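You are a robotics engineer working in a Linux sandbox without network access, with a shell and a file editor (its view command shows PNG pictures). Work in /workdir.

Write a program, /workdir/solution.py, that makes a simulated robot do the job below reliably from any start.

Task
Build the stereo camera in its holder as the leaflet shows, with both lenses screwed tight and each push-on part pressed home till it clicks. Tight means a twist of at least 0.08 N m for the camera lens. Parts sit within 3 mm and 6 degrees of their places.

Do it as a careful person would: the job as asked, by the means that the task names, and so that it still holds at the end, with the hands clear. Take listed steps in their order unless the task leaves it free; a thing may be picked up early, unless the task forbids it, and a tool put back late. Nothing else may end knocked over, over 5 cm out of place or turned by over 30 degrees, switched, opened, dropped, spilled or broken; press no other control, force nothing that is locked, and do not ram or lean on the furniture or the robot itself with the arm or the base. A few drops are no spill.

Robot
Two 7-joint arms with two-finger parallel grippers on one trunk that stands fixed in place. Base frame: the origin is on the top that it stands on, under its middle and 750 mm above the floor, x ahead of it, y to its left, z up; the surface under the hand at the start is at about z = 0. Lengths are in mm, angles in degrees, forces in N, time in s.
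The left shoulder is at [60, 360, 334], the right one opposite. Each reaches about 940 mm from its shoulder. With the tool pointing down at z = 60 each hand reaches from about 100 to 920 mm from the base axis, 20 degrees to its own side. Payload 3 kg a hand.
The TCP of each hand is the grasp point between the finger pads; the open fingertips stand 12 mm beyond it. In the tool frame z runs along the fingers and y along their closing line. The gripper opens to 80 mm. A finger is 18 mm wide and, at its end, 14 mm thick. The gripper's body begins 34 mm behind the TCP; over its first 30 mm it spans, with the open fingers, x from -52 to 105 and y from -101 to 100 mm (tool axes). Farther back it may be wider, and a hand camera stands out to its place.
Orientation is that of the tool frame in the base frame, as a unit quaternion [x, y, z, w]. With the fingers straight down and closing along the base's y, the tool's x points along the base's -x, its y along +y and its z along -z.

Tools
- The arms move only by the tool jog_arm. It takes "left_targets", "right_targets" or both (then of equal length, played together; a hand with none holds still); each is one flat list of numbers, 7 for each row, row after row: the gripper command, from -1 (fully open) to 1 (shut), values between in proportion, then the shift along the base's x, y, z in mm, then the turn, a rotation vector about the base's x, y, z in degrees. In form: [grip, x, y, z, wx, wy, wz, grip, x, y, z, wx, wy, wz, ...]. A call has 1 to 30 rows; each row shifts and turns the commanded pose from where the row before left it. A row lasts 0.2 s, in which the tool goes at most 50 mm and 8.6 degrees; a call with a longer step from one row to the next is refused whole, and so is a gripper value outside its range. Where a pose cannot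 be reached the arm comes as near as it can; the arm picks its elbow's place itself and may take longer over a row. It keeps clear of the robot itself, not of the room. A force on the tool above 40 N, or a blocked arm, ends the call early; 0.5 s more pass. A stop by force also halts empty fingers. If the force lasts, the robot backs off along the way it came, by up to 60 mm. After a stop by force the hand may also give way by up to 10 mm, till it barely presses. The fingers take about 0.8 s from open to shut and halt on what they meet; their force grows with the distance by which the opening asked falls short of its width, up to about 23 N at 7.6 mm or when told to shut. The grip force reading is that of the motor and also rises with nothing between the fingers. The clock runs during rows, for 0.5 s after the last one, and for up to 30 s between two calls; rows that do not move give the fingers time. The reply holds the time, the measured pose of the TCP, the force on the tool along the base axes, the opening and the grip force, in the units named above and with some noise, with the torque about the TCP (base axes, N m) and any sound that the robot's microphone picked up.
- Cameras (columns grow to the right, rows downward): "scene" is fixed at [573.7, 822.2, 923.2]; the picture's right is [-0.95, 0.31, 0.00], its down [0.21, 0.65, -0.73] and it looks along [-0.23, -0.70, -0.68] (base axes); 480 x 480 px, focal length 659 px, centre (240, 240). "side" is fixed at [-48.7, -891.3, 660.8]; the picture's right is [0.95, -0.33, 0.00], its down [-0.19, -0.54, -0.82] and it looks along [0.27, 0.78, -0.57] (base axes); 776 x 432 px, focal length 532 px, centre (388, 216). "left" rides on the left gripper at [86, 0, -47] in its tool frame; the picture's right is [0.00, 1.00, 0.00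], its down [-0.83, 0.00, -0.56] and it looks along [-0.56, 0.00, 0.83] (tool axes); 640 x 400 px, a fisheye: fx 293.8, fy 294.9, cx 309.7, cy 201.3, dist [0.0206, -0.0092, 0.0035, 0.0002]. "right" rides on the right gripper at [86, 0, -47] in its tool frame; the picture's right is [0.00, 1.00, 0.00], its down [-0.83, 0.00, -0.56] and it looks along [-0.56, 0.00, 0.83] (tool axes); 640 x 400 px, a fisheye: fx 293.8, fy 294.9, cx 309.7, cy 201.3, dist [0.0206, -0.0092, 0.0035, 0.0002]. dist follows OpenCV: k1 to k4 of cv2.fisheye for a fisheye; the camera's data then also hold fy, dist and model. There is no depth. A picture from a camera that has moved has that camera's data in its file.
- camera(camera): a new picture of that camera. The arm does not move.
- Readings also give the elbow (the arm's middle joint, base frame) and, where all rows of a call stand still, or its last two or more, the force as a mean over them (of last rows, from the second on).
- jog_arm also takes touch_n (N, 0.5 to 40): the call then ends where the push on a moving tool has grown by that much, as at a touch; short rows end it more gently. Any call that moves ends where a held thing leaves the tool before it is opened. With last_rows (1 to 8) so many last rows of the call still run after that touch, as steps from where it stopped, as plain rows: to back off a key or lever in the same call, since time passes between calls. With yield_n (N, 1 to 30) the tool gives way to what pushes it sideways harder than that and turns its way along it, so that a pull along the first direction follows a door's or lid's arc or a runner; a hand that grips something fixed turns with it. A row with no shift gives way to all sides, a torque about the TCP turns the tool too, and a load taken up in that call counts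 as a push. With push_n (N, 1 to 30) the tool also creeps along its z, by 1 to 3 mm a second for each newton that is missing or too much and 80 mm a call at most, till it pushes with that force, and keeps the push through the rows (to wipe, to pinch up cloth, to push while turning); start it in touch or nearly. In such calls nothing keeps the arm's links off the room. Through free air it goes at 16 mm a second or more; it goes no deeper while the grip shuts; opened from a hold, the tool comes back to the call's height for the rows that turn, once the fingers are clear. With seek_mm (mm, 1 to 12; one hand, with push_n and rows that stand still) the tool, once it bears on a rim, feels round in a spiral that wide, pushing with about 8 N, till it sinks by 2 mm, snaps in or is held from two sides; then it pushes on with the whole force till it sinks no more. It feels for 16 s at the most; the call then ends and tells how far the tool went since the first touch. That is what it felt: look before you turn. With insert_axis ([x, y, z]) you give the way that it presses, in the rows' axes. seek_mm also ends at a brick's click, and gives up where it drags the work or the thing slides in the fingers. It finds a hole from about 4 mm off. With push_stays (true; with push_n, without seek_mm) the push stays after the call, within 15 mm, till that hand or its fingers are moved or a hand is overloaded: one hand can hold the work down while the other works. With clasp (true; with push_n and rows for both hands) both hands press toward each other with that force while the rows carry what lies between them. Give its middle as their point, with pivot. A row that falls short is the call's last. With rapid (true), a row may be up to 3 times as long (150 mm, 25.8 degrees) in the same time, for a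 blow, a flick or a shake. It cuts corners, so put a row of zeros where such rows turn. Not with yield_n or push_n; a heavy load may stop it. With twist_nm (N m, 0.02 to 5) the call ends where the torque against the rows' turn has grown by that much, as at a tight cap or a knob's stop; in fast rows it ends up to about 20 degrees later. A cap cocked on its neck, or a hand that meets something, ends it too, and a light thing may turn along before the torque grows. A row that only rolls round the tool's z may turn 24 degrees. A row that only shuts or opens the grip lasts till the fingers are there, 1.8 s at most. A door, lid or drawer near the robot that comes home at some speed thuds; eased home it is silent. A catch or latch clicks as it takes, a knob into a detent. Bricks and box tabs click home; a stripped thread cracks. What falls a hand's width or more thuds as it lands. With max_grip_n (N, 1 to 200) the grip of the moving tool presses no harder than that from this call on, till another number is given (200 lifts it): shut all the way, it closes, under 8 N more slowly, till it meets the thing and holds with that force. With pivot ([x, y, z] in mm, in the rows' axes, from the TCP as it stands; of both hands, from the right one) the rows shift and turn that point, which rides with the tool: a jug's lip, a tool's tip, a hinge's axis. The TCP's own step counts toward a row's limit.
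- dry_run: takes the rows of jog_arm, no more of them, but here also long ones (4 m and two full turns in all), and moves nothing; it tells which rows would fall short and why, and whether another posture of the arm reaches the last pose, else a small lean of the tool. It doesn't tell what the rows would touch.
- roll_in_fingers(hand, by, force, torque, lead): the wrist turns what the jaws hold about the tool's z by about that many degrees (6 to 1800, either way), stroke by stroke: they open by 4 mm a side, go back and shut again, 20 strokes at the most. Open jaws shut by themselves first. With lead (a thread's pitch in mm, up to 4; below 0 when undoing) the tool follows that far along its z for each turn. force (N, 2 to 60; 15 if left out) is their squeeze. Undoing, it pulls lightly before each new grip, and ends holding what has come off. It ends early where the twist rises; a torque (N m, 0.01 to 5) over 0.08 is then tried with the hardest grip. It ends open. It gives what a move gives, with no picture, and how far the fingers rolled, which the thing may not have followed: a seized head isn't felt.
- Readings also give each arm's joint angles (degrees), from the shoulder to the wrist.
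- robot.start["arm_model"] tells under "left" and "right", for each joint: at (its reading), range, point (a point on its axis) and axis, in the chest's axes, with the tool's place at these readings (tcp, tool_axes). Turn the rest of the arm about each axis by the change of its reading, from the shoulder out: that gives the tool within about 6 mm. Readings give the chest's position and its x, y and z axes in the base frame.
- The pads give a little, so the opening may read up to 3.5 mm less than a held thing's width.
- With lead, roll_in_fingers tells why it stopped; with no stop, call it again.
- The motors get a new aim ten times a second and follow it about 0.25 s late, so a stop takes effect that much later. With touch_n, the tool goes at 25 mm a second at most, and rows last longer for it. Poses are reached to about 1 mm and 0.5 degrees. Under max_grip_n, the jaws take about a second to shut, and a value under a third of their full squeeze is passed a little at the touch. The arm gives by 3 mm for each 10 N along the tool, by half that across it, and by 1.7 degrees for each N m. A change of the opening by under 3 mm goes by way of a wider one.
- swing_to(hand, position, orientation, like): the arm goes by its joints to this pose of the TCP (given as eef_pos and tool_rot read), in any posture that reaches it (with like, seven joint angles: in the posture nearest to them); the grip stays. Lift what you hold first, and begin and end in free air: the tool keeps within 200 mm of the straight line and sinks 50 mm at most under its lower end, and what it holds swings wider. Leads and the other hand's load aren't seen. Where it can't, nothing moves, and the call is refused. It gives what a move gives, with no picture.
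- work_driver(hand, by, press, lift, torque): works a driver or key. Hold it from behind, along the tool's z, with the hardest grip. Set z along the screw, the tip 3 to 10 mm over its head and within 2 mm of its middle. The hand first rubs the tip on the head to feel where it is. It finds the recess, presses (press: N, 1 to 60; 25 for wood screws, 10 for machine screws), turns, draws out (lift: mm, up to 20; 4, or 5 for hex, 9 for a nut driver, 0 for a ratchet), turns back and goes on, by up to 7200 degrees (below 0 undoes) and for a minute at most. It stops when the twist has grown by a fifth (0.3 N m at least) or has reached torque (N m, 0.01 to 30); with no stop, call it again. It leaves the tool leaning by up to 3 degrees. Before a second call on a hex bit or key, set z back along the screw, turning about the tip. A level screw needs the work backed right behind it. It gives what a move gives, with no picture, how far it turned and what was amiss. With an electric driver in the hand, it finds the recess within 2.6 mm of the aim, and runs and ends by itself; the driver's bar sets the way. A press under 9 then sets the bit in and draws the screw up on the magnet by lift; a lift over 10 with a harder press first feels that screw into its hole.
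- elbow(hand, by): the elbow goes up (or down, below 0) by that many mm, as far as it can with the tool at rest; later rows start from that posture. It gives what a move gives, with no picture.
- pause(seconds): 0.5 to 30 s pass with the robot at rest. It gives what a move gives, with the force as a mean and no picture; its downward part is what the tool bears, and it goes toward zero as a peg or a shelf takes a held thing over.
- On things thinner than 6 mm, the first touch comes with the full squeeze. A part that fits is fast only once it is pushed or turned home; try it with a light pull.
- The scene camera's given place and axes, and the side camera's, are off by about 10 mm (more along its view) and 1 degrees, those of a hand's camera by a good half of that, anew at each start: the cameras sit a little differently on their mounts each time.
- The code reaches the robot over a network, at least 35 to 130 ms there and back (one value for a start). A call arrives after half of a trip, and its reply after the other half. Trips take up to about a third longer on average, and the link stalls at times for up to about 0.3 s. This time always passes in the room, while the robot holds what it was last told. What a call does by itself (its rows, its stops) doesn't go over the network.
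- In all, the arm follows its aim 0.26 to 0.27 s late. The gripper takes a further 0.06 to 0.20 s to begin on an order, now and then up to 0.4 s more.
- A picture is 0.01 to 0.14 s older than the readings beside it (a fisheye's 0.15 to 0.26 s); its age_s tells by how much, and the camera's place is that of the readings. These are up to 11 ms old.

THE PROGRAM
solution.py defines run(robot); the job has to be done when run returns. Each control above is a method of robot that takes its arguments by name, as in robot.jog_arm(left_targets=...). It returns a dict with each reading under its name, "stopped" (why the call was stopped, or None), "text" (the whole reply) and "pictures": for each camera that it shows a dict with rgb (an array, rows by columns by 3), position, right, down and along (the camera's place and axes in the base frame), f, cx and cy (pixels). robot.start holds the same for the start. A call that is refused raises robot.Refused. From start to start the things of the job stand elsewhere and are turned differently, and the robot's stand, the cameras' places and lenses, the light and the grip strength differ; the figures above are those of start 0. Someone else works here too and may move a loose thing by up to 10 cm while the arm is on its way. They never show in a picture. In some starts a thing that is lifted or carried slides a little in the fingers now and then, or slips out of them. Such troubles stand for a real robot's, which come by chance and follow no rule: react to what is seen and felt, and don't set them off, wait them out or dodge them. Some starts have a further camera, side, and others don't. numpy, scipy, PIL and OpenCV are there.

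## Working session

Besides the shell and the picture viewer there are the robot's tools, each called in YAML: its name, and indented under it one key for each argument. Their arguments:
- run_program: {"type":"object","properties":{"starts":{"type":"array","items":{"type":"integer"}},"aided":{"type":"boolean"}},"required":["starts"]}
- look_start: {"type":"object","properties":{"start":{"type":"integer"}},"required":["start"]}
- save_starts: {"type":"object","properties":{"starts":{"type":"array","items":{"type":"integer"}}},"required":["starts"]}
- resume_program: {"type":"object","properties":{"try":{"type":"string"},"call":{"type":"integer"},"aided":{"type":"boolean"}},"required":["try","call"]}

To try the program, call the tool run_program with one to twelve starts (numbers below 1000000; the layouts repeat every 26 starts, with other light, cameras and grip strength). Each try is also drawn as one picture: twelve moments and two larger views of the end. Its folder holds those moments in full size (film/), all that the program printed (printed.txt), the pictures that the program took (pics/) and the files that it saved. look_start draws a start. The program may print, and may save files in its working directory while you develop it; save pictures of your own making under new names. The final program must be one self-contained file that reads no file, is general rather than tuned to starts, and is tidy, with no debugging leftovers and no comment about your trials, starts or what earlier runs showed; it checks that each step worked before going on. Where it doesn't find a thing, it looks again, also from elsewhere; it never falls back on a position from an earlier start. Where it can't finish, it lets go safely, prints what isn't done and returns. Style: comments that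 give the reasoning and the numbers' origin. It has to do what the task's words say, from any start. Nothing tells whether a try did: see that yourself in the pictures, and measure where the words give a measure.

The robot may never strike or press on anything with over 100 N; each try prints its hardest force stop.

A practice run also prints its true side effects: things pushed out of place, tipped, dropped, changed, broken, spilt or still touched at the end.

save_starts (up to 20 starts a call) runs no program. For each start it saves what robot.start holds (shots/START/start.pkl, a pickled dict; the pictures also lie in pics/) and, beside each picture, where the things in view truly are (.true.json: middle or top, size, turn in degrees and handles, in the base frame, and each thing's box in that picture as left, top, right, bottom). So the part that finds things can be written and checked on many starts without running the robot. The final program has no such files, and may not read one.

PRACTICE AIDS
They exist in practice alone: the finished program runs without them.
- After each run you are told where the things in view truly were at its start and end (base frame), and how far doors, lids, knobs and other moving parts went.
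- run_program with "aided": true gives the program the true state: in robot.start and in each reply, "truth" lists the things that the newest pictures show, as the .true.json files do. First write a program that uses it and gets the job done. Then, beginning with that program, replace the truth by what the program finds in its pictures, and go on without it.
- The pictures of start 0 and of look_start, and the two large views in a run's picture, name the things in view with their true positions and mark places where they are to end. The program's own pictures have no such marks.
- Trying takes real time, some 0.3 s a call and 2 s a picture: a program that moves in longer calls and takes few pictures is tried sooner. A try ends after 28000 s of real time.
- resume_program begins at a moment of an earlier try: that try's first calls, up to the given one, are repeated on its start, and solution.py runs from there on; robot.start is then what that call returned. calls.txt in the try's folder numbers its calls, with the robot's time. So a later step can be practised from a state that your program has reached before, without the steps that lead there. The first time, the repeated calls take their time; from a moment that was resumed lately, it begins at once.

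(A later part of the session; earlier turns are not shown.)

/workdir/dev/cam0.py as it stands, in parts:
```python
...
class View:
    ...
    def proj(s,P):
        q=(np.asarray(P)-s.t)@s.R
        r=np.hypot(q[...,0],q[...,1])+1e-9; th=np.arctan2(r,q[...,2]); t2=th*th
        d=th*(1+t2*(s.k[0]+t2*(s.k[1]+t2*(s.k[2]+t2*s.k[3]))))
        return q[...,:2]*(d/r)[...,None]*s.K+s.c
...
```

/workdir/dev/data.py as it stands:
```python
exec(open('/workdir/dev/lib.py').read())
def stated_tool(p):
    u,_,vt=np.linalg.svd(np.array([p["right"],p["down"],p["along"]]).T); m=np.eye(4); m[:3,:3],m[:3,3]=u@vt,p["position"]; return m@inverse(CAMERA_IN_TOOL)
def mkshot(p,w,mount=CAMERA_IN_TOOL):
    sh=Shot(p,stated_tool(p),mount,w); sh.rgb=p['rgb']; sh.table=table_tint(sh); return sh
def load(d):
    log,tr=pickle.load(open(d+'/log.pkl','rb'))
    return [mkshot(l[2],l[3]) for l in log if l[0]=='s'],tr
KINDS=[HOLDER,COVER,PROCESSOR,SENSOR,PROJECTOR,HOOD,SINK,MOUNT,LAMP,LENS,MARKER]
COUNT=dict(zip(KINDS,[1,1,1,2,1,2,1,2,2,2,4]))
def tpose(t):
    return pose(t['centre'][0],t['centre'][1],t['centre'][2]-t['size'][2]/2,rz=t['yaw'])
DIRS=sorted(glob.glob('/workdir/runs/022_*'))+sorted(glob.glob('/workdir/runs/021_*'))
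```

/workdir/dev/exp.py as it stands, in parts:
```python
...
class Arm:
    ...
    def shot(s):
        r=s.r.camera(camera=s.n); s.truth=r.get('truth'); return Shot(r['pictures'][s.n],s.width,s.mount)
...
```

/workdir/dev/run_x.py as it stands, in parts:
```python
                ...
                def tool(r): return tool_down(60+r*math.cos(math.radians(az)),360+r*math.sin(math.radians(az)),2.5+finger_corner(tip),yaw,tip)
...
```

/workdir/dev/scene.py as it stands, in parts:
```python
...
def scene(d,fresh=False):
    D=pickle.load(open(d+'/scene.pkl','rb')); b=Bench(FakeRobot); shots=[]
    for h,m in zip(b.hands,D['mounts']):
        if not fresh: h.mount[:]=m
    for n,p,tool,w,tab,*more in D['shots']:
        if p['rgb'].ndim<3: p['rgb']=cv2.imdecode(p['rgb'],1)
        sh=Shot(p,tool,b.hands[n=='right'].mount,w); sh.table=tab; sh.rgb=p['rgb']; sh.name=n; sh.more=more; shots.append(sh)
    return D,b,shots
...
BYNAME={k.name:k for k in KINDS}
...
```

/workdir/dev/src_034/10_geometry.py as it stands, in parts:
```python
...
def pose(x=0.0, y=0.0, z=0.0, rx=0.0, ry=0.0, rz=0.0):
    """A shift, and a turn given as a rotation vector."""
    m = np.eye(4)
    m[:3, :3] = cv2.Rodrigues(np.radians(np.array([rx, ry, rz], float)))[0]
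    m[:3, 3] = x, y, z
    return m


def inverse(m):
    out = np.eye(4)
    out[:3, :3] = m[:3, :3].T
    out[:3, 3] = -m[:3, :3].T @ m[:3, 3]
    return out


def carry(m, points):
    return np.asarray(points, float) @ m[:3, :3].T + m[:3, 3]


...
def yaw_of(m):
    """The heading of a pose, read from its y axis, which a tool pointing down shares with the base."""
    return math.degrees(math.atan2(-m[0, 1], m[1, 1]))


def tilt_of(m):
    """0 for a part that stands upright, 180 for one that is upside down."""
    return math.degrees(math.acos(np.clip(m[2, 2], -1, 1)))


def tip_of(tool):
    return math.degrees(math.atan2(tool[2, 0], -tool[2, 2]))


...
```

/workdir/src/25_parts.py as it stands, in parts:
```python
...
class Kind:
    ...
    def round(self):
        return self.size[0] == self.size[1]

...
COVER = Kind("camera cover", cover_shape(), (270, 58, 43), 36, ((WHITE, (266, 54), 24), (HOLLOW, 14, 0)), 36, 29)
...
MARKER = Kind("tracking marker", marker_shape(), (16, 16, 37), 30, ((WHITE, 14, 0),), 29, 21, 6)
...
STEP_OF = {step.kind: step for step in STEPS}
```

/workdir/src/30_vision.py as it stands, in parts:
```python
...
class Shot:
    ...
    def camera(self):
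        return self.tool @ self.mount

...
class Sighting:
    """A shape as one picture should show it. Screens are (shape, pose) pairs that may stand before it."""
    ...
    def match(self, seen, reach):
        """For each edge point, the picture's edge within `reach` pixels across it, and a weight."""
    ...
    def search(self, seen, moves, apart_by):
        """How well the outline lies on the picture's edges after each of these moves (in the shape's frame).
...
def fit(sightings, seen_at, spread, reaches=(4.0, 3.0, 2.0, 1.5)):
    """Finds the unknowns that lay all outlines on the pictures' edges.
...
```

```bash
cd /workdir && cat > dev/vstem.py <<'EOF'
exec(open('/workdir/dev/scene.py').read())
import re
def fit_marker(shot, guess, height=0.1):
    up, ball = shot.tool[2, :3], guess @ MARKER.middle
    aside = np.cross(up, (0, 1, 0))
    def moved(u):
        centre = pose(*ball[:3, 3])
        return pose(*(u[0] * aside + (0, u[1], 0) + u[2] * up)) @ centre @ pose(0, 0, 0, *(u[3] * aside + (0, u[4], 0))) @ inverse(centre) @ guess
    found, share = fit([Sighting(shot, MARKER.shape)], lambda u: [inverse(shot.mount) @ moved(u)], [2, 0.3, height, 1, 5])
    return moved(found), share, found
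for d in sys.argv[1:]:
    D,b,shots=scene(d); L=open(d+'/spy.txt').read().split('\n')
    px={}
    for i,l in enumerate(L):
        if 'PX at' in l:
            n=int(L[i-1].split()[0]); f=lambda s:np.array(s.split(),float)
            inhand=f(re.search(r'inhand \[(.*?)\]',l)[1]); tilt=int(re.search(r'tilt (\d+)',l)[1]); up=f(re.search(r'tool-goal \[(.*?)\]',l)[1]); dn=f(re.search(r'down \[(.*?)\]',L[i+2])[1])
            px[n]=(inhand,tilt,up,dn,'PROBE in' in L[i+3])
    cur=None; lastheld=None
    for sh in shots:
        n,things,truth=sh.more
        if n not in px: continue
        inhand,tilt,up,dn,ok=px[n]
        held=[t[3] for t in things if t[3] is not None][0]; cover=[t[1] for t in things if t[0]==COVER.name][0]
        if lastheld is None or not np.allclose(held,lastheld): cur=held; lastheld=held; print('--- tip %.0f'%tip_of(sh.tool))
        cur,share,u=fit_marker(sh,cur)
        screens=[(BYNAME[t[0]].shape,t[1]) for t in things if t[0]!=COVER.name and t[3] is None and t[2]]+[(MARKER.shape,sh.tool@cur)]
        found,sh2=fit([Sighting(sh,COVER.shape,screens)],lambda u:[inverse(sh.camera)@cover@pose(u[0],u[1],u[2],rz=u[3])],[.7,.7,.3,.2],(3.,2.,1.5))
        C=cover@pose(*found[:3],rz=found[3]); stem=(sh.tool@cur)[:3,3]
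        holes=carry(C,[(x,y,35.8) for x,y in STEP_OF[MARKER].seats]); hole=holes[np.linalg.norm(holes-stem,axis=1).argmin()]
        eye=sh.camera[:3,3]; proj=eye+(hole-eye)*(cover[2,3]+35.8-eye[2])/(hole[2]-eye[2])
        yaw=pose(rz=-yaw_of(sh.tool))[:2,:2]; drift=(dn-up)[:2]
        off0=yaw@(stem[:2]-hole[:2]+drift); off=yaw@(stem[:2]-proj[:2]+drift)
        print('IN ' if ok else '   ','off',off,'%.1f'%np.linalg.norm(off),'unproj %.1f'%np.linalg.norm(off0),'tilt %.1f / %d'%(tilt_of(sh.tool@cur),tilt),'centre err',(cur-held)[:3]@[0,0,18.5,1]-inhand,'share %.2f'%share,'cover',found,'stem z at touch %.1f'%(stem[2]+dn[2]-up[2]))
EOF
python dev/vstem.py runs/036_start238 runs/036_start244
```

```text
--- tip -30
    off [-0.92  4.27] 4.4 unproj 4.3 tilt 1.2 / 0 centre err [0.09 0.07 0.35] share 0.93 cover [ 0.29 -0.56  0.02  0.06] stem z at touch 56.0
    off [-3.87  0.02] 3.9 unproj 4.4 tilt 1.6 / 0 centre err [-0.29  0.13  0.37] share 0.95 cover [ 0.86 -0.47 -0.17 -0.21] stem z at touch 56.0
    off [ 0.2  -2.61] 2.6 unproj 3.1 tilt 1.4 / 0 centre err [-0.07  0.15  0.61] share 0.98 cover [ 0.6  -0.61 -0.49  0.  ] stem z at touch 56.2
    off [ 2.38 -0.33] 2.4 unproj 2.3 tilt 1.6 / 0 centre err [ 0.46 -0.05  0.08] share 0.95 cover [ 0.9  -0.34 -0.04  0.02] stem z at touch 55.1
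    off [1.22 3.02] 3.3 unproj 3.2 tilt 0.3 / 3 centre err [0.17 0.24 0.35] share 0.91 cover [ 0.79 -0.45 -0.02  0.02] stem z at touch 56.0
    off [-0.84  0.21] 0.9 unproj 0.9 tilt 0.6 / 2 centre err [-0.79  0.1   0.45] share 0.89 cover [ 0.91  0.05 -0.01  0.01] stem z at touch 56.0
    off [-2.39  0.63] 2.5 unproj 2.7 tilt 0.4 / 3 centre err [0.64 0.63 0.41] share 0.93 cover [ 1.01 -0.39 -0.08 -0.06] stem z at touch 56.0
    off [-3.38  0.44] 3.4 unproj 3.8 tilt 0.3 / 3 centre err [0.19 0.29 0.66] share 0.89 cover [ 1.04 -0.47 -0.12 -0.02] stem z at touch 56.0
    off [-1.22 -0.88] 1.5 unproj 1.4 tilt 0.4 / 3 centre err [0.01 0.14 0.54] share 0.91 cover [0.48 0.17 0.04 0.15] stem z at touch 55.9
IN  off [-0.51 -0.16] 0.5 unproj 0.4 tilt 0.3 / 2 centre err [-0.15 -0.11 -0.27] share 0.93 cover [ 0.89 -0.37  0.03  0.  ] stem z at touch 50.5
--- tip 40
    off [ 3.63 -1.43] 3.9 unproj 3.9 tilt 0.3 / 0 centre err [-0.65  0.01  0.22] share 0.92 cover [-0.29  0.03  0.08 -0.07] stem z at touch 56.1
    off [3.69 2.43] 4.4 unproj 4.4 tilt 0.3 / 0 centre err [-0.63 -0.24 -0.67] share 0.86 cover [-0.04 -0.15 -0.05  0.15] stem z at touch 56.1
    off [-1.03  3.39] 3.5 unproj 3.5 tilt 0.3 / 0 centre err [-0.92  0.41 -0.15] share 0.89 cover [-0.33  0.51  0.2  -0.17] stem z at touch 55.9
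    off [-3.3  -0.31] 3.3 unproj 3.2 tilt 0.5 / 0 centre err [-0.35 -0.45 -0.85] share 0.84 cover [-0.28 -0.05  0.23 -0.04] stem z at touch 56.0
    off [ 0.2  -3.64] 3.6 unproj 3.6 tilt 0.2 / 0 centre err [-0.57  0.16 -0.78] share 0.89 cover [-0.27 -0.03  0.13 -0.06] stem z at touch 55.9
IN  off [-0.82  0.62] 1.0 unproj 0.9 tilt 1.2 / 1 centre err [-0.67  0.14 -0.88] share 0.92 cover [-0.12  1.09  0.48 -0.04] stem z at touch 51.0
--- tip 15
    off [ 2.09 -3.27] 3.9 unproj 4.0 tilt 0.1 / 0 centre err [-1.45  0.07  0.01] share 0.96 cover [-0.57  0.14  0.29 -0.02] stem z at touch 56.0
    off [2.84 1.43] 3.2 unproj 3.4 tilt 0.3 / 1 centre err [-0.3  -0.14 -0.  ] share 0.98 cover [-0.16  0.38  0.37  0.01] stem z at touch 56.1
    off [-0.37  3.2 ] 3.2 unproj 3.2 tilt 0.4 / 0 centre err [ 0.14  0.22 -0.42] share 0.93 cover [-0.49  0.86  0.36 -0.01] stem z at touch 56.2
    off [-5.53  2.06] 5.9 unproj 5.6 tilt 1.4 / 2 centre err [-0.89  0.2   0.12] share 0.94 cover [-0.41  0.08  0.36  0.02] stem z at touch 56.0
    off [-3.44 -2.45] 4.2 unproj 4.1 tilt 1.8 / 2 centre err [-1.05  0.17 -0.76] share 0.98 cover [-0.38 -0.01  0.22 -0.  ] stem z at touch 56.0
    off [-2.75 -1.47] 3.1 unproj 2.9 tilt 3.5 / 4 centre err [-0.64 -0.3  -0.58] share 0.91 cover [-0.41  0.13  0.41 -0.01] stem z at touch 56.0
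    off [-1.78 -1.94] 2.6 unproj 2.5 tilt 4.4 / 5 centre err [-0.4   0.14  0.07] share 0.98 cover [-0.6  -1.22  0.2  -0.45] stem z at touch 56.0
    off [-2.    0.41] 2.0 unproj 1.7 tilt 5.1 / 5 centre err [-0.85 -0.07 -0.8 ] share 0.96 cover [-0.59  0.02  0.52  0.01] stem z at touch 55.8
    off [-2.65 -0.25] 2.7 unproj 2.5 tilt 5.9 / 6 centre err [-0.43  0.45 -0.29] share 0.98 cover [-0.8  -0.09  0.26 -0.06] stem z at touch 56.0
    off [-4.05  1.12] 4.2 unproj 4.0 tilt 6.7 / 7 centre err [-1.1   0.26  0.12] share 0.98 cover [-0.42  0.02  0.34 -0.  ] stem z at touch 56.3
    off [-4.61 -0.79] 4.7 unproj 4.4 tilt 6.6 / 7 centre err [-0.52  0.21  0.16] share 1.00 cover [-0.71 -0.38  0.39  0.05] stem z at touch 56.2
    off [-5.05 -1.28] 5.2 unproj 4.9 tilt 7.7 / 8 centre err [-0.93  0.03  0.23] share 1.00 cover [-0.29  0.36  0.4   0.01] stem z at touch 56.5
    off [-2.85 -2.35] 3.7 unproj 3.5 tilt 8.1 / 8 centre err [-0.52  0.21  0.21] share 0.94 cover [-0.67  0.07  0.38  0.02] stem z at touch 56.0
    off [-3.4  -2.62] 4.3 unproj 4.2 tilt 11.0 / 11 centre err [-1.07  0.19  0.39] share 0.92 cover [-0.6  -0.5   0.22 -0.04] stem z at touch 56.1
    off [-4.26  0.36] 4.3 unproj 4.3 tilt 13.4 / 13 centre err [-0.52 -0.15  0.1 ] share 0.98 cover [-0.44  0.08 -0.09  0.02] stem z at touch 56.2
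    off [-5.66  1.84] 5.9 unproj 5.8 tilt 14.6 / 14 centre err [-1.09 -0.16 -0.33] share 0.96 cover [-0.33  0.09  0.27  0.03] stem z at touch 56.3
    off [-8.2   1.26] 8.3 unproj 8.1 tilt 16.9 / 16 centre err [-1.15  0.3   0.05] share 0.96 cover [-0.65 -0.13  0.29 -0.02] stem z at touch 56.4
    off [-10.58   2.15] 10.8 unproj 10.5 tilt 19.4 / 18 centre err [-0.94 -0.03 -0.37] share 0.98 cover [-0.27  0.16  0.42  0.07] stem z at touch 56.4
    off [-14.01   0.88] 14.0 unproj 13.5 tilt 21.8 / 20 centre err [-1.2   0.24 -0.3 ] share 0.98 cover [-1.09  0.48  0.69  0.05] stem z at touch 56.1
    off [-14.81  -1.52] 14.9 unproj 14.6 tilt 24.9 / 23 centre err [-1.11 -0.08  0.11] share 0.89 cover [-0.4  -0.22  0.33  0.07] stem z at touch 56.3
    off [-15.22  -2.04] 15.4 unproj 15.0 tilt 27.8 / 25 centre err [-1.19  0.51  0.34] share 0.90 cover [-0.55  0.37  0.42  0.13] stem z at touch 56.7
IN  off [-15.    -2.67] 15.2 unproj 14.8 tilt 30.3 / 27 centre err [-0.95 -0.09  0.06] share 0.85 cover [-0.56  0.56  0.59  0.03] stem z at touch 56.9
--- tip 62
    off [2.71 3.06] 4.1 unproj 4.1 tilt 0.3 / 1 centre err [-0.27 -0.62  0.73] share 0.86 cover [-0.11 -0.12 -0.11  0.08] stem z at touch 56.1
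    off [-2.37  3.86] 4.5 unproj 4.5 tilt 0.2 / 1 centre err [0.65 0.08 0.43] share 0.77 cover [-0.12 -0.46  0.02  0.06] stem z at touch 56.1
    off [-3.2  -0.27] 3.2 unproj 3.2 tilt 0.3 / 1 centre err [ 0.42  0.11 -0.11] share 0.77 cover [-0.4  -0.4   0.09  0.11] stem z at touch 56.1
    off [-1.22 -3.82] 4.0 unproj 4.0 tilt 0.3 / 1 centre err [-0.26  0.1   0.74] share 0.77 cover [-0.53 -0.44 -0.02  0.09] stem z at touch 56.0
    off [ 3.16 -2.09] 3.8 unproj 3.8 tilt 0.3 / 1 centre err [0.35 0.04 0.83] share 0.86 cover [-0.7  -0.28 -0.06  0.14] stem z at touch 56.2
IN  off [0.2  0.32] 0.4 unproj 0.4 tilt 0.3 / 1 centre err [-0.2  -0.07  0.31] share 0.77 cover [-0.52 -0.31  0.01  0.08] stem z at touch 52.3
--- tip 15
    off [-3.84  0.08] 3.8 unproj 3.6 tilt 0.9 / 1 centre err [-0.78 -0.3  -0.32] share 1.00 cover [-0.06 -0.04  0.29 -0.1 ] stem z at touch 56.0
    off [-1.99 -2.98] 3.6 unproj 3.4 tilt 1.0 / 1 centre err [-1.41 -0.18  0.21] share 0.93 cover [-0.06 -0.28  0.34 -0.08] stem z at touch 55.8
    off [ 1.69 -1.49] 2.2 unproj 2.4 tilt 1.1 / 1 centre err [-0.51 -0.39  0.04] share 0.98 cover [ 0.1  -0.3   0.32 -0.06] stem z at touch 55.5
    off [2.6  3.12] 4.1 unproj 4.3 tilt 1.3 / 1 centre err [-0.9   0.1   0.43] share 1.00 cover [-0.45 -0.19  0.45 -0.05] stem z at touch 55.9
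    off [-1.45  4.23] 4.5 unproj 4.4 tilt 2.4 / 2 centre err [-1.41 -0.01 -0.34] share 0.98 cover [-0.09 -0.74  0.41 -0.13] stem z at touch 56.0
IN  off [-0.31  1.03] 1.1 unproj 1.0 tilt 2.6 / 3 centre err [-1.33 -0.03  0.49] share 0.98 cover [-0.45 -0.51  0.3  -0.01] stem z at touch 50.4
--- tip -15
    off [-1.04 -3.3 ] 3.5 unproj 3.3 tilt 1.3 / 1 centre err [-0.81  0.15  0.31] share 0.86 cover [-0.16 -1.01  0.39 -0.13] stem z at touch 56.0
    off [ 2.61 -3.92] 4.7 unproj 5.0 tilt 1.5 / 1 centre err [-1.13 -0.41 -0.22] share 0.90 cover [-0.52 -0.48  0.28 -0.16] stem z at touch 56.1
    off [2.74 2.7 ] 3.8 unproj 4.6 tilt 1.8 / 1 centre err [-0.59  0.12 -0.06] share 0.84 cover [-0.16 -0.74  0.51 -0.16] stem z at touch 56.0
    off [0.22 2.45] 2.5 unproj 2.5 tilt 2.2 / 1 centre err [-1.26 -0.07  0.23] share 0.90 cover [-0.04 -0.75  0.25 -0.15] stem z at touch 56.2
    off [-2.94  1.51] 3.3 unproj 2.6 tilt 2.4 / 1 centre err [-0.33 -0.39 -0.12] share 0.85 cover [-0.17 -0.53  0.44 -0.14] stem z at touch 56.2
IN  off [ 0.3  -0.25] 0.4 unproj 1.1 tilt 2.6 / 1 centre err [-1.22 -0.42 -0.09] share 0.87 cover [-0.2  -0.68  0.39 -0.16] stem z at touch 51.2
--- tip -0
    off [ 4.19 -1.24] 4.4 unproj 4.6 tilt 0.4 / 0 centre err [-0.47 -0.49 -0.21] share 0.92 cover [-0.12 -0.5   0.25 -0.1 ] stem z at touch 56.0
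    off [3.57 1.55] 3.9 unproj 4.0 tilt 0.1 / 0 centre err [ 0.11 -0.24  0.69] share 0.94 cover [-0.21 -1.19  0.07 -0.12] stem z at touch 56.3
    off [-0.32  3.93] 3.9 unproj 3.9 tilt 0.1 / 0 centre err [-0.02  0.82 -0.12] share 0.92 cover [-0.38 -0.33  0.35 -0.11] stem z at touch 56.2
    off [-2.98  0.54] 3.0 unproj 2.3 tilt 0.3 / 0 centre err [ 0.21 -0.24  0.58] share 0.92 cover [-0.22 -1.04  0.59 -0.02] stem z at touch 56.1
IN  off [ 0.39 -1.43] 1.5 unproj 1.5 tilt 0.3 / 0 centre err [-0.38  0.37  0.38] share 0.90 cover [-0.11 -0.35 -0.03 -0.1 ] stem z at touch 51.0
--- tip 0
    off [1.99 3.73] 4.2 unproj 4.6 tilt 0.3 / 0 centre err [-0.76 -0.38 -0.41] share 0.94 cover [ 0.59 -0.2   0.69 -0.09] stem z at touch 55.9
    off [-2.74  3.39] 4.4 unproj 4.0 tilt 0.1 / 1 centre err [-0.6  -0.51 -0.12] share 0.87 cover [ 0.79 -0.39  0.52 -0.12] stem z at touch 56.0
    off [-5.05 -2.76] 5.8 unproj 5.2 tilt 3.3 / 4 centre err [-0.84  0.35  0.25] share 0.81 cover [ 0.32  0.11  0.54 -0.08] stem z at touch 56.3
    off [-3.46 -3.85] 5.2 unproj 5.0 tilt 5.9 / 6 centre err [-0.82 -0.16  0.6 ] share 0.81 cover [ 0.68 -0.44  0.27 -0.06] stem z at touch 56.0
IN  off [-0.85 -0.17] 0.9 unproj 0.4 tilt 8.6 / 8 centre err [-0.92  0.35  0.62] share 0.80 cover [ 0.92 -0.15  0.49 -0.07] stem z at touch 50.3
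--- tip 0
    off [2.85 0.53] 2.9 unproj 3.7 tilt 0.4 / 0 centre err [-0.95 -0.32 -0.01] share 0.94 cover [ 0.45 -0.63  0.75 -0.04] stem z at touch 55.4
    off [-1.35  3.87] 4.1 unproj 3.9 tilt 3.9 / 4 centre err [-0.73 -0.33  0.14] share 0.91 cover [ 0.5  -0.3   0.53 -0.05] stem z at touch 55.6
    off [-7.47  1.38] 7.6 unproj 7.1 tilt 7.5 / 6 centre err [-1.45 -0.43  0.36] share 0.86 cover [ 0.63 -0.17  0.5  -0.08] stem z at touch 55.6
    off [-7.14 -2.64] 7.6 unproj 7.2 tilt 12.2 / 12 centre err [-1.75 -0.25  1.3 ] share 0.74 cover [ 0.94 -0.33  0.42 -0.05] stem z at touch 55.1
    off [-5.19 -2.96] 6.0 unproj 5.2 tilt 17.4 / 16 centre err [-1.88 -0.55  1.64] share 0.71 cover [ 0.71 -0.12  0.81 -0.09] stem z at touch 55.2
    off [-10.37   1.61] 10.5 unproj 9.7 tilt 19.9 / 18 centre err [-2.22 -0.37  1.38] share 0.71 cover [ 0.75  0.    0.79 -0.07] stem z at touch 55.0
IN  off [-7.84  1.62] 8.0 unproj 7.4 tilt 21.4 / 23 centre err [-2.95  0.15  1.17] share 0.59 cover [ 0.77 -0.14  0.62 -0.08] stem z at touch 54.7
--- tip 62
    off [ 3.95 -0.65] 4.0 unproj 4.0 tilt 0.1 / 0 centre err [ 0.28  0.7  -0.16] share 0.91 cover [ 0.04 -0.11  0.05 -0.16] stem z at touch 56.1
    off [2.04 4.35] 4.8 unproj 4.8 tilt 0.1 / 0 centre err [ 0.14 -0.2  -0.42] share 0.91 cover [ 0.2  -0.02  0.02 -0.15] stem z at touch 56.0
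    off [-2.07  2.5 ] 3.2 unproj 3.2 tilt 0.1 / 0 centre err [-0.15  0.11 -0.1 ] share 0.91 cover [ 0.08 -0.11  0.01 -0.14] stem z at touch 56.1
    off [-3.76 -2.36] 4.4 unproj 4.4 tilt 0.1 / 0 centre err [-0.48  0.01  0.11] share 0.91 cover [-0.45  0.17  0.09 -0.09] stem z at touch 56.0
    off [ 0.92 -2.89] 3.0 unproj 3.0 tilt 0.1 / 0 centre err [-0.3   0.24  0.03] share 0.82 cover [ 0.43  0.05  0.04 -0.15] stem z at touch 56.0
IN  off [-0.77 -0.52] 0.9 unproj 0.9 tilt 0.1 / 0 centre err [ 0.1  -0.06  0.74] share 0.86 cover [ 0.1   0.07  0.01 -0.19] stem z at touch 50.5
```

```bash
cd /workdir && python - <<'EOF'
import glob,re,collections,numpy as np
S=collections.defaultdict(list)
for f in sorted(glob.glob('runs/02[3-9]_*/spy.txt')+glob.glob('runs/03*/spy.txt')):
    for l in open(f):
        m=re.match(r'\s+# locate (.*?) \[.*moved \[(.*?)\].*share ([\d.]+)',l)
        if m: S[m[1]].append((float(m[3]),round(float(np.hypot(*map(float,m[2].split()))),1),f[5:17]))
for k,v in S.items(): print(k,len(v),sorted(v)[:7])
EOF
cat src/72_search.py
```

```text
processor module 86 [(0.04, 9.1, '032_start185'), (0.06, 11.9, '032_start185'), (0.09, 9.1, '032_start185'), (0.15, 2.0, '028_start99/'), (0.45, 1.8, '028_start121'), (0.54, 2.0, '026_start95/'), (0.67, 0.5, '028_start100')]
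pattern projector 73 [(0.55, 1.0, '028_start96/'), (0.61, 1.0, '034_start213'), (0.62, 0.5, '026_start94/'), (0.64, 0.5, '029_start136'), (0.68, 0.7, '029_start137'), (0.72, 1.8, '028_start96/'), (0.74, 1.1, '030_start158')]
heat sink 61 [(0.62, 0.6, '026_start95/'), (0.69, 0.5, '029_start136'), (0.74, 0.5, '028_start116'), (0.82, 0.3, '028_start103'), (0.82, 0.4, '028_start99/'), (0.89, 0.2, '029_start131'), (0.89, 0.9, '028_start96/')]
image sensor 118 [(0.0, 4.1, '029_start131'), (0.0, 5.0, '029_start131'), (0.0, 8.9, '030_start159'), (0.0, 11.3, '030_start159'), (0.0, 11.3, '030_start159'), (0.04, 10.7, '030_start164'), (0.04, 10.7, '030_start164')]
lens mount 102 [(0.0, 2.0, '026_start94/'), (0.0, 2.8, '028_start100'), (0.01, 8.4, '029_start137'), (0.03, 8.9, '029_start137'), (0.4, 1.2, '026_start94/'), (0.43, 1.5, '028_start100'), (0.61, 1.4, '029_start133')]
work lamp 97 [(0.0, 2.8, '028_start96/'), (0.0, 2.8, '029_start135'), (0.0, 8.5, '029_start141'), (0.27, 6.3, '029_start133'), (0.35, 10.3, '029_start130'), (0.38, 7.0, '029_start133'), (0.38, 10.6, '029_start130')]
camera lens 87 [(0.45, 2.8, '029_start135'), (0.56, 0.7, '029_start137'), (0.62, 1.1, '029_start130'), (0.64, 0.9, '029_start130'), (0.67, 0.7, '028_start103'), (0.7, 0.5, '028_start103'), (0.71, 0.8, '026_start95/')]
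camera cover 42 [(0.63, 0.2, '029_start141'), (0.69, 0.3, '028_start97/'), (0.69, 0.9, '028_start103'), (0.69, 0.9, '029_start140'), (0.72, 1.2, '028_start98/'), (0.73, 0.6, '028_start116'), (0.74, 0.8, '029_start142')]
lens hood 82 [(0.16, 8.3, '029_start133'), (0.21, 9.7, '029_start133'), (0.23, 6.8, '029_start135'), (0.27, 6.8, '029_start135'), (0.47, 0.6, '029_start137'), (0.64, 0.3, '029_start137'), (0.64, 1.8, '028_start98/')]
tracking marker 115 [(0.34, 8.7, '033_start209'), (0.64, 3.0, '028_start96/'), (0.65, 0.4, '028_start100'), (0.65, 0.5, '026_start94/'), (0.65, 0.8, '026_start94/'), (0.76, 1.0, '028_start97/'), (0.76, 1.1, '028_start116')]
# ---------------------------------------------------------------------------------------------
# Looking for what is lost
# ---------------------------------------------------------------------------------------------

def peaks(points, scores, spacing, most):
    """The points with the highest scores, at least that far apart."""
    found = []
    while len(found) < most and scores.max() > 0.1:
        found.append(points[np.unravel_index(scores.argmax(), scores.shape)])
        say('peak', found[-1], '%.2f' % scores.max())  #DBG
        scores[np.linalg.norm((points - found[-1])[..., :2], axis=-1) < spacing] = 0
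    return found


class Search:
    """Finds a lost thing by its colour from high up, and then how it lies by its edges from close by."""

    def __init__(self, bench):
        self.bench = bench

    def blobs(self, shots, kind, points):
        return blob_scores(shots, kind, points, self.bench.things + [self.bench.holder], self.bench.walls)

    def likely_spots(self, thing, shots):
        """Where its colour shows now and didn't at first. It may have rolled anywhere, but hardly far."""
        bench, kind = self.bench, thing.kind
        surface = bench.relief().grown[0]
        points = np.dstack([PLAN_X, PLAN_Y, np.where(surface < 90, surface, 0) + min(kind.size) / 2])[::2, ::2]
        near = np.exp(-(np.linalg.norm(points[..., :2] - thing.place[:2, 3], axis=-1) / 250) ** 2)
        scores = self.blobs(shots, kind, points)
        if bench.first_sight:
            scores -= blob_scores(bench.first_sight[0], kind, points, bench.first_sight[1], bench.walls)
        free = ((bench.walls < 5) & (PLAN_X > -20))[::2, ::2]        # behind that the table ends
        return peaks(points, scores * free * (1 + near) / 2, 45, 4) + peaks(points, near * free, 45, 1)

    def close_looks(self, spot, distance):
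        """Three shots of a spot, from directions as far apart as the arms can manage."""
        relief, points, views, shots = self.bench.relief(), hand_points(4), [], []
        for hand, yaw, tip, back in itertools.product(self.bench.hands, range(0, 360, 20), (-15, 0, 20, 40), (0, 60)):
            tool = tool_down(*spot, yaw, tip) @ pose(z=-distance - back)
            skin_there, sight = carry(tool, points), (tool @ CAMERA_IN_TOOL)[:3, 3] - spot
            cost = strain(hand, tool) + crowding(skin_there) + back / 30
            if cost < math.inf and relief.room(skin_there - (0, 0, 10)) >= MARGINS[3]:
                hidden = relief.room(spot + np.linspace(0.15, 1, 30)[:, None] * sight) == 0
                views.append((cost + 4 * hidden, hand, tool, sight / np.linalg.norm(sight)))

        def worth(view):
            sights = [shot.camera[:3, 3] - spot for shot in shots]
            return view[0] + sum(6 * math.exp(-4 * np.sum((view[3] - s / np.linalg.norm(s)) ** 2)) for s in sights)

        for _ in range(min(12, len(views))):
            if len(shots) < 3:
                views.sort(key=worth)
                shots += self.bench.look_from(*views.pop(0)[1:3])
        return shots

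    def guesses(self, shots, kind, spot):
        """Lists of poses that the middle of a part near that spot may have."""
        if kind is COVER:       # too long to lie any way but nearly flat
            for raised in (0, 15, 30):
                for _, place in finds(shots, kind, around(pose(*spot), 150), 1, raised=raised):
                    yield [place @ kind.middle @ pose(rx=roll, ry=pitch)
                           for roll in range(-30, 31, 10) for pitch in range(-12, 13, 3)]
            return
        points = np.mgrid[-45:46:3, -45:46:3, 4:100:3].reshape(3, 31, -1).transpose(1, 2, 0) + (*spot[:2], 0)
        above = points[..., 2] > self.bench.relief().grown[0][cells(points)] - 4
        for middle in peaks(points, above * self.blobs(shots, kind, points), 20, 2) + [spot]:
            yield [shifted(attitude, *middle) for attitude in attitudes(kind)]

    def examine(self, thing, spot, laid=False):
        """Looks closely at a spot; tells whether the lost thing is there, and if so enters it.
        If a hand has laid it there, which end is which is better known from that than from its looks."""
        bench, kind = self.bench, thing.kind
        shots = self.close_looks(spot, 70 + kind.size[0] / 2.5)
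        screens = bench.screens(Thing(kind, pose(*spot))) + [bench.rack] * bool(bench.rack)
        relief = bench.relief()
        for guesses in self.guesses(shots, kind, spot) if len(shots) > 1 else ():
            place, share, lead = fit_freely(shots, kind, guesses, screens)
            say('EXAMINE', kind.name, len(shots), (place @ pose(z=kind.size[2] / 2))[:3, 3], 'tilt %.0f low %.1f share %.2f lead %d' % (tilt_of(place), kind.shape.lowest(place), share, lead))  #DBG
            rests = kind.shape.lowest(place) > -4 and relief.rise(carry(place, kind.shape.span()), 8) > -4
            if share > 0.68 and lead > 60 and rests and bench.walls[cells(place[:3, 3])] < 40:
                if laid and kind is PROJECTOR and abs(place[2, 2]) < 0.5 and place[:3, 2] @ thing.place[:3, 2] < -0.5:
                    place = place @ pose(z=kind.size[2] - 1, rx=180)
                self.enter(thing, place)
                return True
        return False

    def enter(self, thing, place):
        """Takes a found thing on the books: as seated, as standing ready, or as astray."""
        bench, kind, step = self.bench, thing.kind, STEP_OF[thing.kind]
        if kind in (SINK, HOOD) and tilt_of(place) > 90:        # these are the same either way up
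            place = place @ pose(z=kind.size[2], rx=180)
        low, bare = kind.shape.lowest(place), bench.walls[cells(place[:3, 3])] == 0
        thing.place, thing.astray = shifted(place, z=-low * (bare and low < 3)), True
        # What lies at its seat is seated, unless it still has to click.
        seats = bench.empty_seats(step) if thing.fast or not step.clicks else []
        for seat in seats if tilt_of(place) < 5 else ():
            square = kind.round or abs(wrap(yaw_of(place) - yaw_of(seat), 180)) < 5
            if square and apart(place, seat) < 2.5 and -6 < (place - seat)[2, 3] < 2:
                thing.place, thing.seated, thing.astray = seat, True, False
        for z in {0, kind.stands_at} if thing.astray and bare and tilt_of(place) < 5 else ():
            if abs(low - z) < 3:
                thing.place, thing.astray = pose(*place[:2, 3], z, rz=yaw_of(place)), False
        thing.fast &= thing.seated
        bench.lost.remove(thing)
        bench.things.append(thing)
        say('FOUND', kind.name, 'seated' if thing.seated else 'astray' if thing.astray else 'ready')  #DBG

    def find_lost(self, shots):
        """Looks for all that is lost; returns the spots where something was sought in vain."""
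        in_vain = []
        for thing in list(self.bench.lost):
            spots = self.likely_spots(thing, shots)
            if not any(self.examine(thing, spot) for spot in spots):
                in_vain += spots
        return in_vain
```

```bash
cd /workdir && sed -n 75,252p src/75_plan.py; cat src/77_rescue.py
```

```text
        strains = {hand: max(strain(hand, tool), strain(hand, shifted(tool, z=hover))) for hand in hands}
        for gap in gaps if min(strains.values()) < math.inf else ():
            points = carry(tool, hand_points(grasp.width + gap))
            room = relief.room(points) if grasp.width + gap < 80 else 0
            if room:
                cost = grasp.cost + crowding(points) + ROOM_COST[room] + (gaps[0] - gap) / 8
                found += [Stance(cost + more, hand, place, grasp, grasp.width + gap)
                          for hand, more in strains.items() if cost + more < math.inf]
            if room >= MARGINS[2]:
                break
    return sorted(found, key=lambda stance: stance.cost)


def legs(picks, puts):
    """(cost, pick, put) for each way to carry a part without a new grasp, cheapest first."""
    by_hold = {}
    for put in puts:
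        by_hold.setdefault((put.hand, put.grasp.hold), []).append(put)
    return sorted(((pick.cost + put.cost, pick, put) for pick in picks
                   for put in by_hold.get((pick.hand, pick.grasp.hold), ())), key=lambda leg: leg[0])


def spare_places(kind, relief, keep_clear, count=12):
    """Places on the bare table, in easy reach of both arms if there are such, where a part can wait."""
    clear = cv2.distanceTransform((relief.grown[0] == 0).astype(np.uint8), cv2.DIST_L2, 5) * CELL - kind.size[1] / 2
    score = np.where((clear > 12) & (PLAN_X > 90) & (abs(PLAN_Y) < 380), np.minimum(clear, 50), -np.inf)
    for x, y in COLUMNS:
        distance = np.hypot(PLAN_X - x, PLAN_Y - y)
        score -= np.where(distance < 150, np.inf, np.maximum(0, 320 - distance) / 4 + np.maximum(0, distance - 680) / 4)
    for place in keep_clear:
        score[around(place, 170)] = -np.inf
    places = []
    while len(places) < count and score.max() > -np.inf:
        at = np.unravel_index(score.argmax(), score.shape)
        places.append(pose(PLAN_X[at], PLAN_Y[at]))
        score[around(places[-1], 55)] = -np.inf
    return places


class Planner:
    """A plan is (cost, pick, put) or, by way of a spare place, (cost, pick, put, pick, put)."""
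    NO_PLAN = (math.inf,)

    def __init__(self, bench):
        self.bench = bench

    def picks(self, thing, choice, *without, finished=False):
        relief = self.bench.relief(thing, *without, finished=finished)
        found = stances(self.bench.hands, relief, choice, thing.place, PICK_GAPS)
        top = shifted(thing.place, z=thing.kind.size[2])[:3, 3]
        for stance in found:        # a tall neighbour may hide the part from the hovering camera
            sight = np.linspace(top, (shifted(stance.tool, z=HOVER) @ CAMERA_IN_TOOL)[:3, 3], 30)
            stance.cost += 3 * (relief.room(sight) == 0)
        return sorted(found, key=lambda stance: stance.cost)

    def puts(self, kind, choice, seat):
        square, hover = [grasp for grasp in choice if not grasp.askew], STEP_OF[kind].entry + HEADROOM
        return stances(self.bench.hands, self.bench.relief(), square, seat, RELEASE_GAPS, hover)

    def could_go(self, stance, then):
        """Whether the hand gets from its rest to a stance, and on through the poses in `then`.
        The model in `strain` is rough near the arm's limits, so the robot has the last word."""
        self.bench.park_both()
        return stance.hand.could_follow(self.bench.way(stance.hand, shifted(stance.tool, z=HOVER)), then)

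    def reachable(self, stance):
        if stance.reachable is None:
            stance.reachable = self.could_go(stance, stance.leeway)
        return stance.reachable

    def first_reachable(self, plans):
        return next((plan for plan in plans if all(self.reachable(stance) for stance in plan[1:])), self.NO_PLAN)

    def best_holds(self, found, count=5):
        """The cheapest reachable stances, one for each hold."""
        best = {}
        for stance in found[:150]:
            if len(best) < count and (stance.hand, stance.grasp.hold) not in best and self.reachable(stance):
                best[stance.hand, stance.grasp.hold] = stance
        return list(best.values())

    def detour(self, thing, picks, puts, keep_clear=(), finished=False):
        kind, relief, plans = thing.kind, self.bench.relief(thing, finished=finished), []
        picks, puts = self.best_holds(picks), self.best_holds(puts)
        if not picks or not puts:
            return self.NO_PLAN
        holds = {stance.grasp.hold for stance in picks + puts}
        choice = [grasp for grasp in grasps(kind) if grasp.hold in holds]
        if kind is MARKER:      # it can't stand on its stem, but it can wait in another of the cover's holes
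            places = [seat for seat in self.bench.empty_seats(STEP_OF[kind]) if apart(seat, puts[0].place) > 1]
        else:
            places = [spot @ pose(rz=yaw_of(puts[0].place) + turn) for spot in spare_places(kind, relief, keep_clear)
                      for turn in ((0,) if kind.round else (0, 30, -30, 60, -60))]
            places = [p for p in places if relief.room(carry(shifted(p, z=2), kind.shape.points)) >= MARGINS[3]]
        for place in places:
            there = stances(self.bench.hands, relief, choice, place, PICK_GAPS[:1])
            plans += [(first[0] + second[0] + DETOUR, *first[1:], *second[1:])
                      for first, second in itertools.product(legs(picks, there)[:8], legs(there, puts)[:8])]
        return self.first_reachable(sorted(plans, key=lambda plan: plan[0]))

    def aside(self, thing, keep_clear=()):
        """A plan that takes a part to a spare place, from where it can be fitted when its turn comes."""
        kind = thing.kind
        puts = self.puts(kind, grasps(kind), self.bench.seats(STEP_OF[kind])[0])
        return self.detour(thing, self.picks(thing, grasps(kind)), puts, keep_clear, finished=True)

    def unblock(self, thing, picks=None):
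        """A loose neighbour that leaves no room for the hand at this part, and the plan that takes it away.
        `picks` gives the stances at the part as they would be without some things."""
        picks = picks or functools.partial(self.picks, thing, grasps(thing.kind))
        near = [t for t in self.bench.loose() if t is not thing and t.as_supplied and not t.kind.stands_at
                and apart(t.place, thing.place) < 150 + t.kind.size[0] / 2]
        near.sort(key=lambda t: apart(t.place, thing.place))
        for group in [group for count in (1, 2, 3) for group in itertools.combinations(near[:4], count)]:
            if self.best_holds(picks(*group), 1):
                for blocker in group:
                    plan = self.aside(blocker, [thing.place])
                    if plan is not self.NO_PLAN:
                        return blocker, plan
        return thing, self.NO_PLAN

    def uncover(self, spots):
        """A move that takes away a part in or behind which a lost one may lie; None if there is no such part."""
        for spot, thing in itertools.product(spots, self.bench.loose(PROCESSOR, SINK, SENSOR, MOUNT, LAMP, HOOD)):
            if thing.as_supplied and apart(thing.place, pose(*spot)) < thing.kind.size[0] / 2 + 20:
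                plan = self.aside(thing, [thing.place])
                if plan is not self.NO_PLAN:
                    return thing, plan
        return None

    def room_ahead(self):
        """A move that frees a part which the camera, once it has grown, would shut in; None if none is needed."""
        for thing in self.bench.loose(LAMP, HOOD):
            if not self.best_holds(self.picks(thing, grasps(thing.kind), *self.bench.loose(), finished=True), 1):
                mover, plan = thing, self.aside(thing)
                if plan is self.NO_PLAN:
                    mover, plan = self.unblock(thing)
                if plan is not self.NO_PLAN:
                    return mover, plan
        return None

    def next_move(self, kind, seats):
        """The part that is to move next, so that one of these seats gets filled, and its plan."""
        for choice in ([grasp for grasp in grasps(kind) if grasp.cost <= 1], grasps(kind)):
            # The hardest seat first, while its neighbours are still empty.
            puts = max((self.puts(kind, choice, seat) for seat in seats),
                       key=lambda found: found[0].cost if found else math.inf)
            picks = {thing: self.picks(thing, choice) for thing in self.bench.loose(kind)}
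            plan = self.first_reachable(legs([pick for found in picks.values() for pick in found], puts))
            if plan[0] < EASY:
                break
        if plan[0] > (1000 if kind is LENS else AWKWARD):       # a lens stands none too well on its thread
            plan = min([plan] + [self.detour(thing, found, puts) for thing, found in picks.items()], key=lambda p: p[0])
        if plan is not self.NO_PLAN:
            return next(thing for thing in picks if thing.place is plan[1].place), plan
        for thing, found in picks.items():
            if not self.best_holds(found, 1):
                blocker, plan = self.unblock(thing)
                if plan is not self.NO_PLAN:
                    return blocker, plan
        raise Trouble(f"no hand can bring the {kind.name} to its seat")

    def screwing_stance(self, lens):
        """An upright stance at the lens, and the widest stroke (clockwise from it) that the arm can make."""
        upright = [grasp for grasp in grasps(LENS) if grasp.cost == 0]
        found = stances(self.bench.hands, self.bench.relief(lens), upright, lens.place, (16,))
        costs = {(stance.hand, round(stance.hand.polar(stance.tool)[3])): stance.cost for stance in found}
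        for stroke in (120, 90, 60, 30):
            options = []
            for stance in found:
                hand, yaw = stance.hand, round(stance.hand.polar(stance.tool)[3])
                on_the_way = [costs.get((hand, yaw - turn), math.inf) for turn in range(0, stroke + 1, 15)]
                options.append((max(on_the_way), stance))
            for cost, stance in sorted(options, key=lambda option: option[0]):
                turned = [stance.tool @ pose(rz=turn) for turn in (0, -8, stroke / 2, stroke + 8, stroke / 2, 0)]
                if cost < math.inf and self.could_go(stance, turned):
                    return stance, stroke
        raise Trouble("no hand can turn the camera lens")
# ---------------------------------------------------------------------------------------------
# Standing a fallen part up again
# ---------------------------------------------------------------------------------------------

# A hand near the table tips from about -35 to 55 degrees: just enough for a quarter turn of what it holds.
FALLEN_TIPS = (0, 15, -15, -25, -30, -35, 30, 40, 46, 52)
PAD = np.array([(-7.0, -5.0), (7.0, 10.0)])         # corners (x, z) in the tool frame, 2 mm inside the pad's edges


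def levelled(kind, place):
    """For each way that level fingers can close on a part's flanks: its pose once the pads have squared it,
    the spin (0 or 90) that brings its y axis across these flanks, and their slant before that."""
    if kind.round:
        level = math.degrees(math.atan2(place[2, 1], place[2, 0]))
        alike = [(level + spin, 0) for spin in range(0, 360, 30 if abs(place[2, 2]) > 0.9 else 180)]
    else:
        alike = itertools.product((0, 180), (0, 90))        # a half turn changes nothing in a part's looks
    middle = (place @ kind.middle)[:3, 3]
    for turn, spin in alike:
        across = (place @ pose(rz=turn + spin))[:3, 1]
        slant, axis = math.degrees(math.asin(np.clip(across[2], -1, 1))), np.cross(across, (0, 0, 1))
        if abs(slant) < 28:
            squared = pose(*middle, *(-slant * axis / np.linalg.norm(axis))) @ pose(*-middle)
            yield squared @ place @ pose(rz=turn), spin, abs(slant)


def fallen_grasps(kind, place, spin, slant):
    """Grasps of a levelled part that clear the table and lay at least 5 mm of its flanks on the pads."""
    frame = place @ pose(rz=spin)
    length, width = kind.size[1::-1] if spin else kind.size[:2]
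    heights = max(kind.shape.hulls(), key=lambda corners: corners[:, 0].max())[:, 2]        # of its widest solid
    inset, reach = 4 if kind is MARKER else 1, 0 if kind.round else min(length / 2 - 2, 40)
    flank = np.mgrid[-reach:reach + 0.1:2, 0:1, heights.min() + inset:heights.max() - inset:1].reshape(3, -1).T
    under, found = pose(*(place @ kind.middle)[:2, 3], kind.shape.lowest(place), rz=yaw_of(frame)), []
    for tip in FALLEN_TIPS if width < 64 else ():
        tipped = under @ tool_down(0, 0, finger_corner(tip), 0, tip)
        flank_there = carry(inverse(tipped) @ frame, flank)[:, ::2]
        for along, up in itertools.product(range(-24, 25, 3), (1.6, 3, 5, 8, 12, 17, 23, 30)):
            shift = under[:3, :3] @ (along, 0, up)
            on_pad = flank_there - (shift @ tipped[:3, :3])[::2]
            on_pad = on_pad[((on_pad > PAD[0]) & (on_pad < PAD[1])).all(1)]
            contact = np.linalg.norm(np.ptp(on_pad, axis=0)) if len(on_pad) else 0
            tool = inverse(place) @ shifted(tipped, *shift)
            if contact >= 5 and not fouls(kind, tool):
                cost = (tip / 30) ** 2 + (slant / 10) ** 2 + 20 / contact
                found.append(Grasp(cost, tool, width, (tip, along, up, round(yaw_of(frame))), False))
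    return found


def rough_grasps(kind, place):
    """Grasps from all round at a part's middle. It may turn in them, so they only serve to get it into the open."""
    middle, found = (place @ pose(z=kind.size[2] / 2))[:3, 3], []
    corners = carry(place, kind.shape.span()) - middle
    narrowest = min(range(180), key=lambda yaw: np.ptp(corners @ pose(rz=yaw)[:3, 1]))
    for yaw in range(narrowest, narrowest + 360, 15):
        across = corners @ pose(rz=yaw)[:3, 1]
        under = pose(*middle[:2], kind.shape.lowest(place), rz=yaw) @ pose(y=(across.max() + across.min()) / 2)
        width, skew = np.ptp(across), abs(wrap(yaw - narrowest, 90))
        for tip, along, up in itertools.product(FALLEN_TIPS, (0, 5, -5), (1.6, 5, 10, 17)) if width < 64 else ():
            tool = under @ tool_down(along, 0, finger_corner(tip) + up, 0, tip)
            on_pad = carry(inverse(tool), middle)[::2]
            off = np.linalg.norm(on_pad - on_pad.clip(*PAD))
            if off < 2 and not fouls(kind, inverse(place) @ tool):
                cost = (tip / 30) ** 2 + skew / 10 + width / 20 + abs(along) / 10 + off
                found.append(Grasp(cost, inverse(place) @ tool, width, (tip, along, up, yaw), True))
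    return found


def on_table(kind, attitude):
    """A part in that attitude, resting on the table with its middle over the origin."""
    return shifted(attitude, *-(attitude @ kind.middle)[:2, 3], -kind.shape.lowest(attitude))


def settled(kind, attitude):
    """How a part that is let go on the table in that attitude comes to rest: on its nearest face or side."""
    up = attitude[2, :3]
    sides = [up * (1, 1, 0) / (math.hypot(*up[:2]) + 1e-9)] if kind.round else [*np.eye(3)[:2], *-np.eye(3)[:2]]
    face = attitude[:3, :3] @ max([*sides, (0, 0, 1), (0, 0, -1)], key=up.dot)
    topple = Rotation.align_vectors([(0, 0, 1)], [face])[0].as_rotvec(degrees=True)
    return on_table(kind, pose(0, 0, 0, *topple) @ attitude)


@dataclass(frozen=True, eq=False)
class Turn:
    """A grasp of the part as it lies at `start`, and the attitude in which it is to be let go."""
    cost: float
    grasp: Grasp
    start: np.ndarray
    end: np.ndarray


def thinned(options, key, each, most):
    """The cheapest of these (cost, ...), with only so many each of those that have the same key."""
    counts, kept = collections.Counter(), []
    for option in sorted(options, key=lambda option: option[0]):
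        counts[key(*option[1:])] += 1
        if counts[key(*option[1:])] <= each:
            kept.append(option)
    return kept[:most]


class Rescue:
    """Plans the next leg for a thing that is astray."""

    def __init__(self, planner, thing):
        self.planner, self.bench, self.thing, self.kind = planner, planner.bench, thing, thing.kind
        self.relief = self.bench.relief(thing)
        self.spots = spare_places(self.kind, self.relief, (), 16)
        # A marker can't be stood up anywhere but in its hole.
        self.holes = self.bench.empty_seats(STEP_OF[MARKER]) if self.kind is MARKER else []

    def holes_for(self, attitude):
        return self.holes if tilt_of(attitude) < 1 else []

    def possible(self, turns):
        """Those turns that leave the hand the right way up and over the table."""
        for turn in turns:
            tool = (self.holes_for(turn.end) + [pose()])[0] @ turn.end @ turn.grasp.tool
            if -46 < tip_of(tool) < 92 and (hand_points(0) @ tool[2, :3]).min() + tool[2, 3] > 3:
                yield replace(turn, cost=turn.cost + (tip_of(tool) / 45) ** 2)

    def turns(self, place):
        """The turns that stand a part up, or that lay it on its side if it is upside down.
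        It may be let go at a slant, with its rim on the table, where it settles the right way by itself."""
        kind = self.kind
        if tilt_of(place) > 130:
            pitches = [(90, 0), (-90, 0)] + [(115, 2), (-115, 2)] * kind.round
        else:
            pitches = [(0, 0)] + [(20, 3), (-20, 3)] * (kind.size[2] < 0.9 * kind.size[1] and kind is not COVER)
        ends = {(pitch, spin): on_table(kind, pose(ry=pitch) @ pose(rz=-spin))
                for pitch, _ in pitches for spin in (0, 90)}
        return list(self.possible(Turn(cost, grasp, level, ends[pitch, spin])
                                  for level, spin, slant in levelled(kind, place)
                                  for grasp in fallen_grasps(kind, level, spin, slant) for pitch, cost in pitches))

    @functools.cache
    def puts(self, hand, turn):
        """The stances in which a turn can end, cheapest first."""
        holes = self.holes_for(turn.end)
        places = [spot @ pose(rz=heading) @ turn.end
                  for spot in holes or self.spots for heading in range(0, 360, 15 if holes else 30)]
        found = [put for place in places for put in stances([hand], self.relief, [turn.grasp], place, RELEASE_GAPS)
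                 if holes or self.relief.room(carry(shifted(place, z=3), self.kind.shape.points)) >= MARGINS[3]]
        return sorted(found, key=lambda put: put.cost)

    def legs(self, turns, move=pose(), most_puts=None):
        """(cost, pick, put, turn) for the best of these turns, with the part that much moved from their start."""
        picks = [(turn.cost + pick.cost, pick, turn) for turn in turns
                 for pick in stances(self.bench.hands, self.relief, [turn.grasp], move @ turn.start, PICK_GAPS)]
        picks = thinned(picks, lambda pick, turn: (pick.hand, turn.grasp.hold[::3], id(turn.end)), 2, 20)
        return [(cost + put.cost - turn.grasp.cost, pick, put, turn) for cost, pick, turn in picks
                for put in self.puts(pick.hand, turn)[:most_puts]]

    def best(self, plans):
        """The cheapest plan that is within reach; a few are tried for each pick."""
        return self.planner.first_reachable(thinned(plans, lambda pick, *_: pick, 6, 120))

    def by_way_of(self, turns):
        """The best plan that begins with one of these turns, and leaves the part well placed for the next."""
        sequels, onward, plans = {}, {}, []
        for cost, pick, put, turn in self.legs(turns):
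            rest = settled(self.kind, turn.end)
            if tilt_of(rest) < 1 and self.kind is not MARKER:
                plans.append((cost + DETOUR, pick, put))
                continue
            if id(turn.end) not in sequels:
                options = [(t.cost + t.grasp.cost, t) for t in self.turns(rest)]
                options = thinned(options, lambda t: (t.grasp.hold[::3], id(t.end)), 1, 16)
                sequels[id(turn.end)] = [t for _, t in options]
            key = put.place.tobytes()
            if key not in onward:
                legs_there = self.legs(sequels[id(turn.end)], put.place @ inverse(turn.end), 2)
                onward[key] = thinned(legs_there, lambda *_: None, 3, 3)
            cost += DETOUR * (4 if tilt_of(rest) > 130 else 1)      # what stays upside down has gained little
            plans += [(cost + more, pick, put, *leg) for more, *leg, _ in onward[key]]
        return self.best(plans)

    def rough_picks(self, *without):
        relief = self.bench.relief(self.thing, *without)
        return stances(self.bench.hands, relief, rough_grasps(self.kind, self.thing.place), self.thing.place, PICK_GAPS)

    def next_move(self):
        """The part that is to move next, and its plan."""
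        thing, kind, turns = self.thing, self.kind, self.turns(self.thing.place)
        upside_down = tilt_of(thing.place) > 130
        plan = self.by_way_of(turns) if upside_down else self.best(leg[:3] for leg in self.legs(turns, most_puts=6))
        if plan[0] > 2 * AWKWARD * (1 + upside_down):
            end = on_table(kind, thing.place)
            as_it_lies = [Turn(0, grasp, thing.place, end) for grasp in rough_grasps(kind, thing.place)]
            plan = min(plan, self.by_way_of(self.possible(as_it_lies)), key=lambda option: option[0])
        if plan is Planner.NO_PLAN:
            thing, plan = self.planner.unblock(thing, self.rough_picks)
        if plan is Planner.NO_PLAN:
            raise Trouble(f"no hand can stand the fallen {kind.name} up")
        return thing, plan
```

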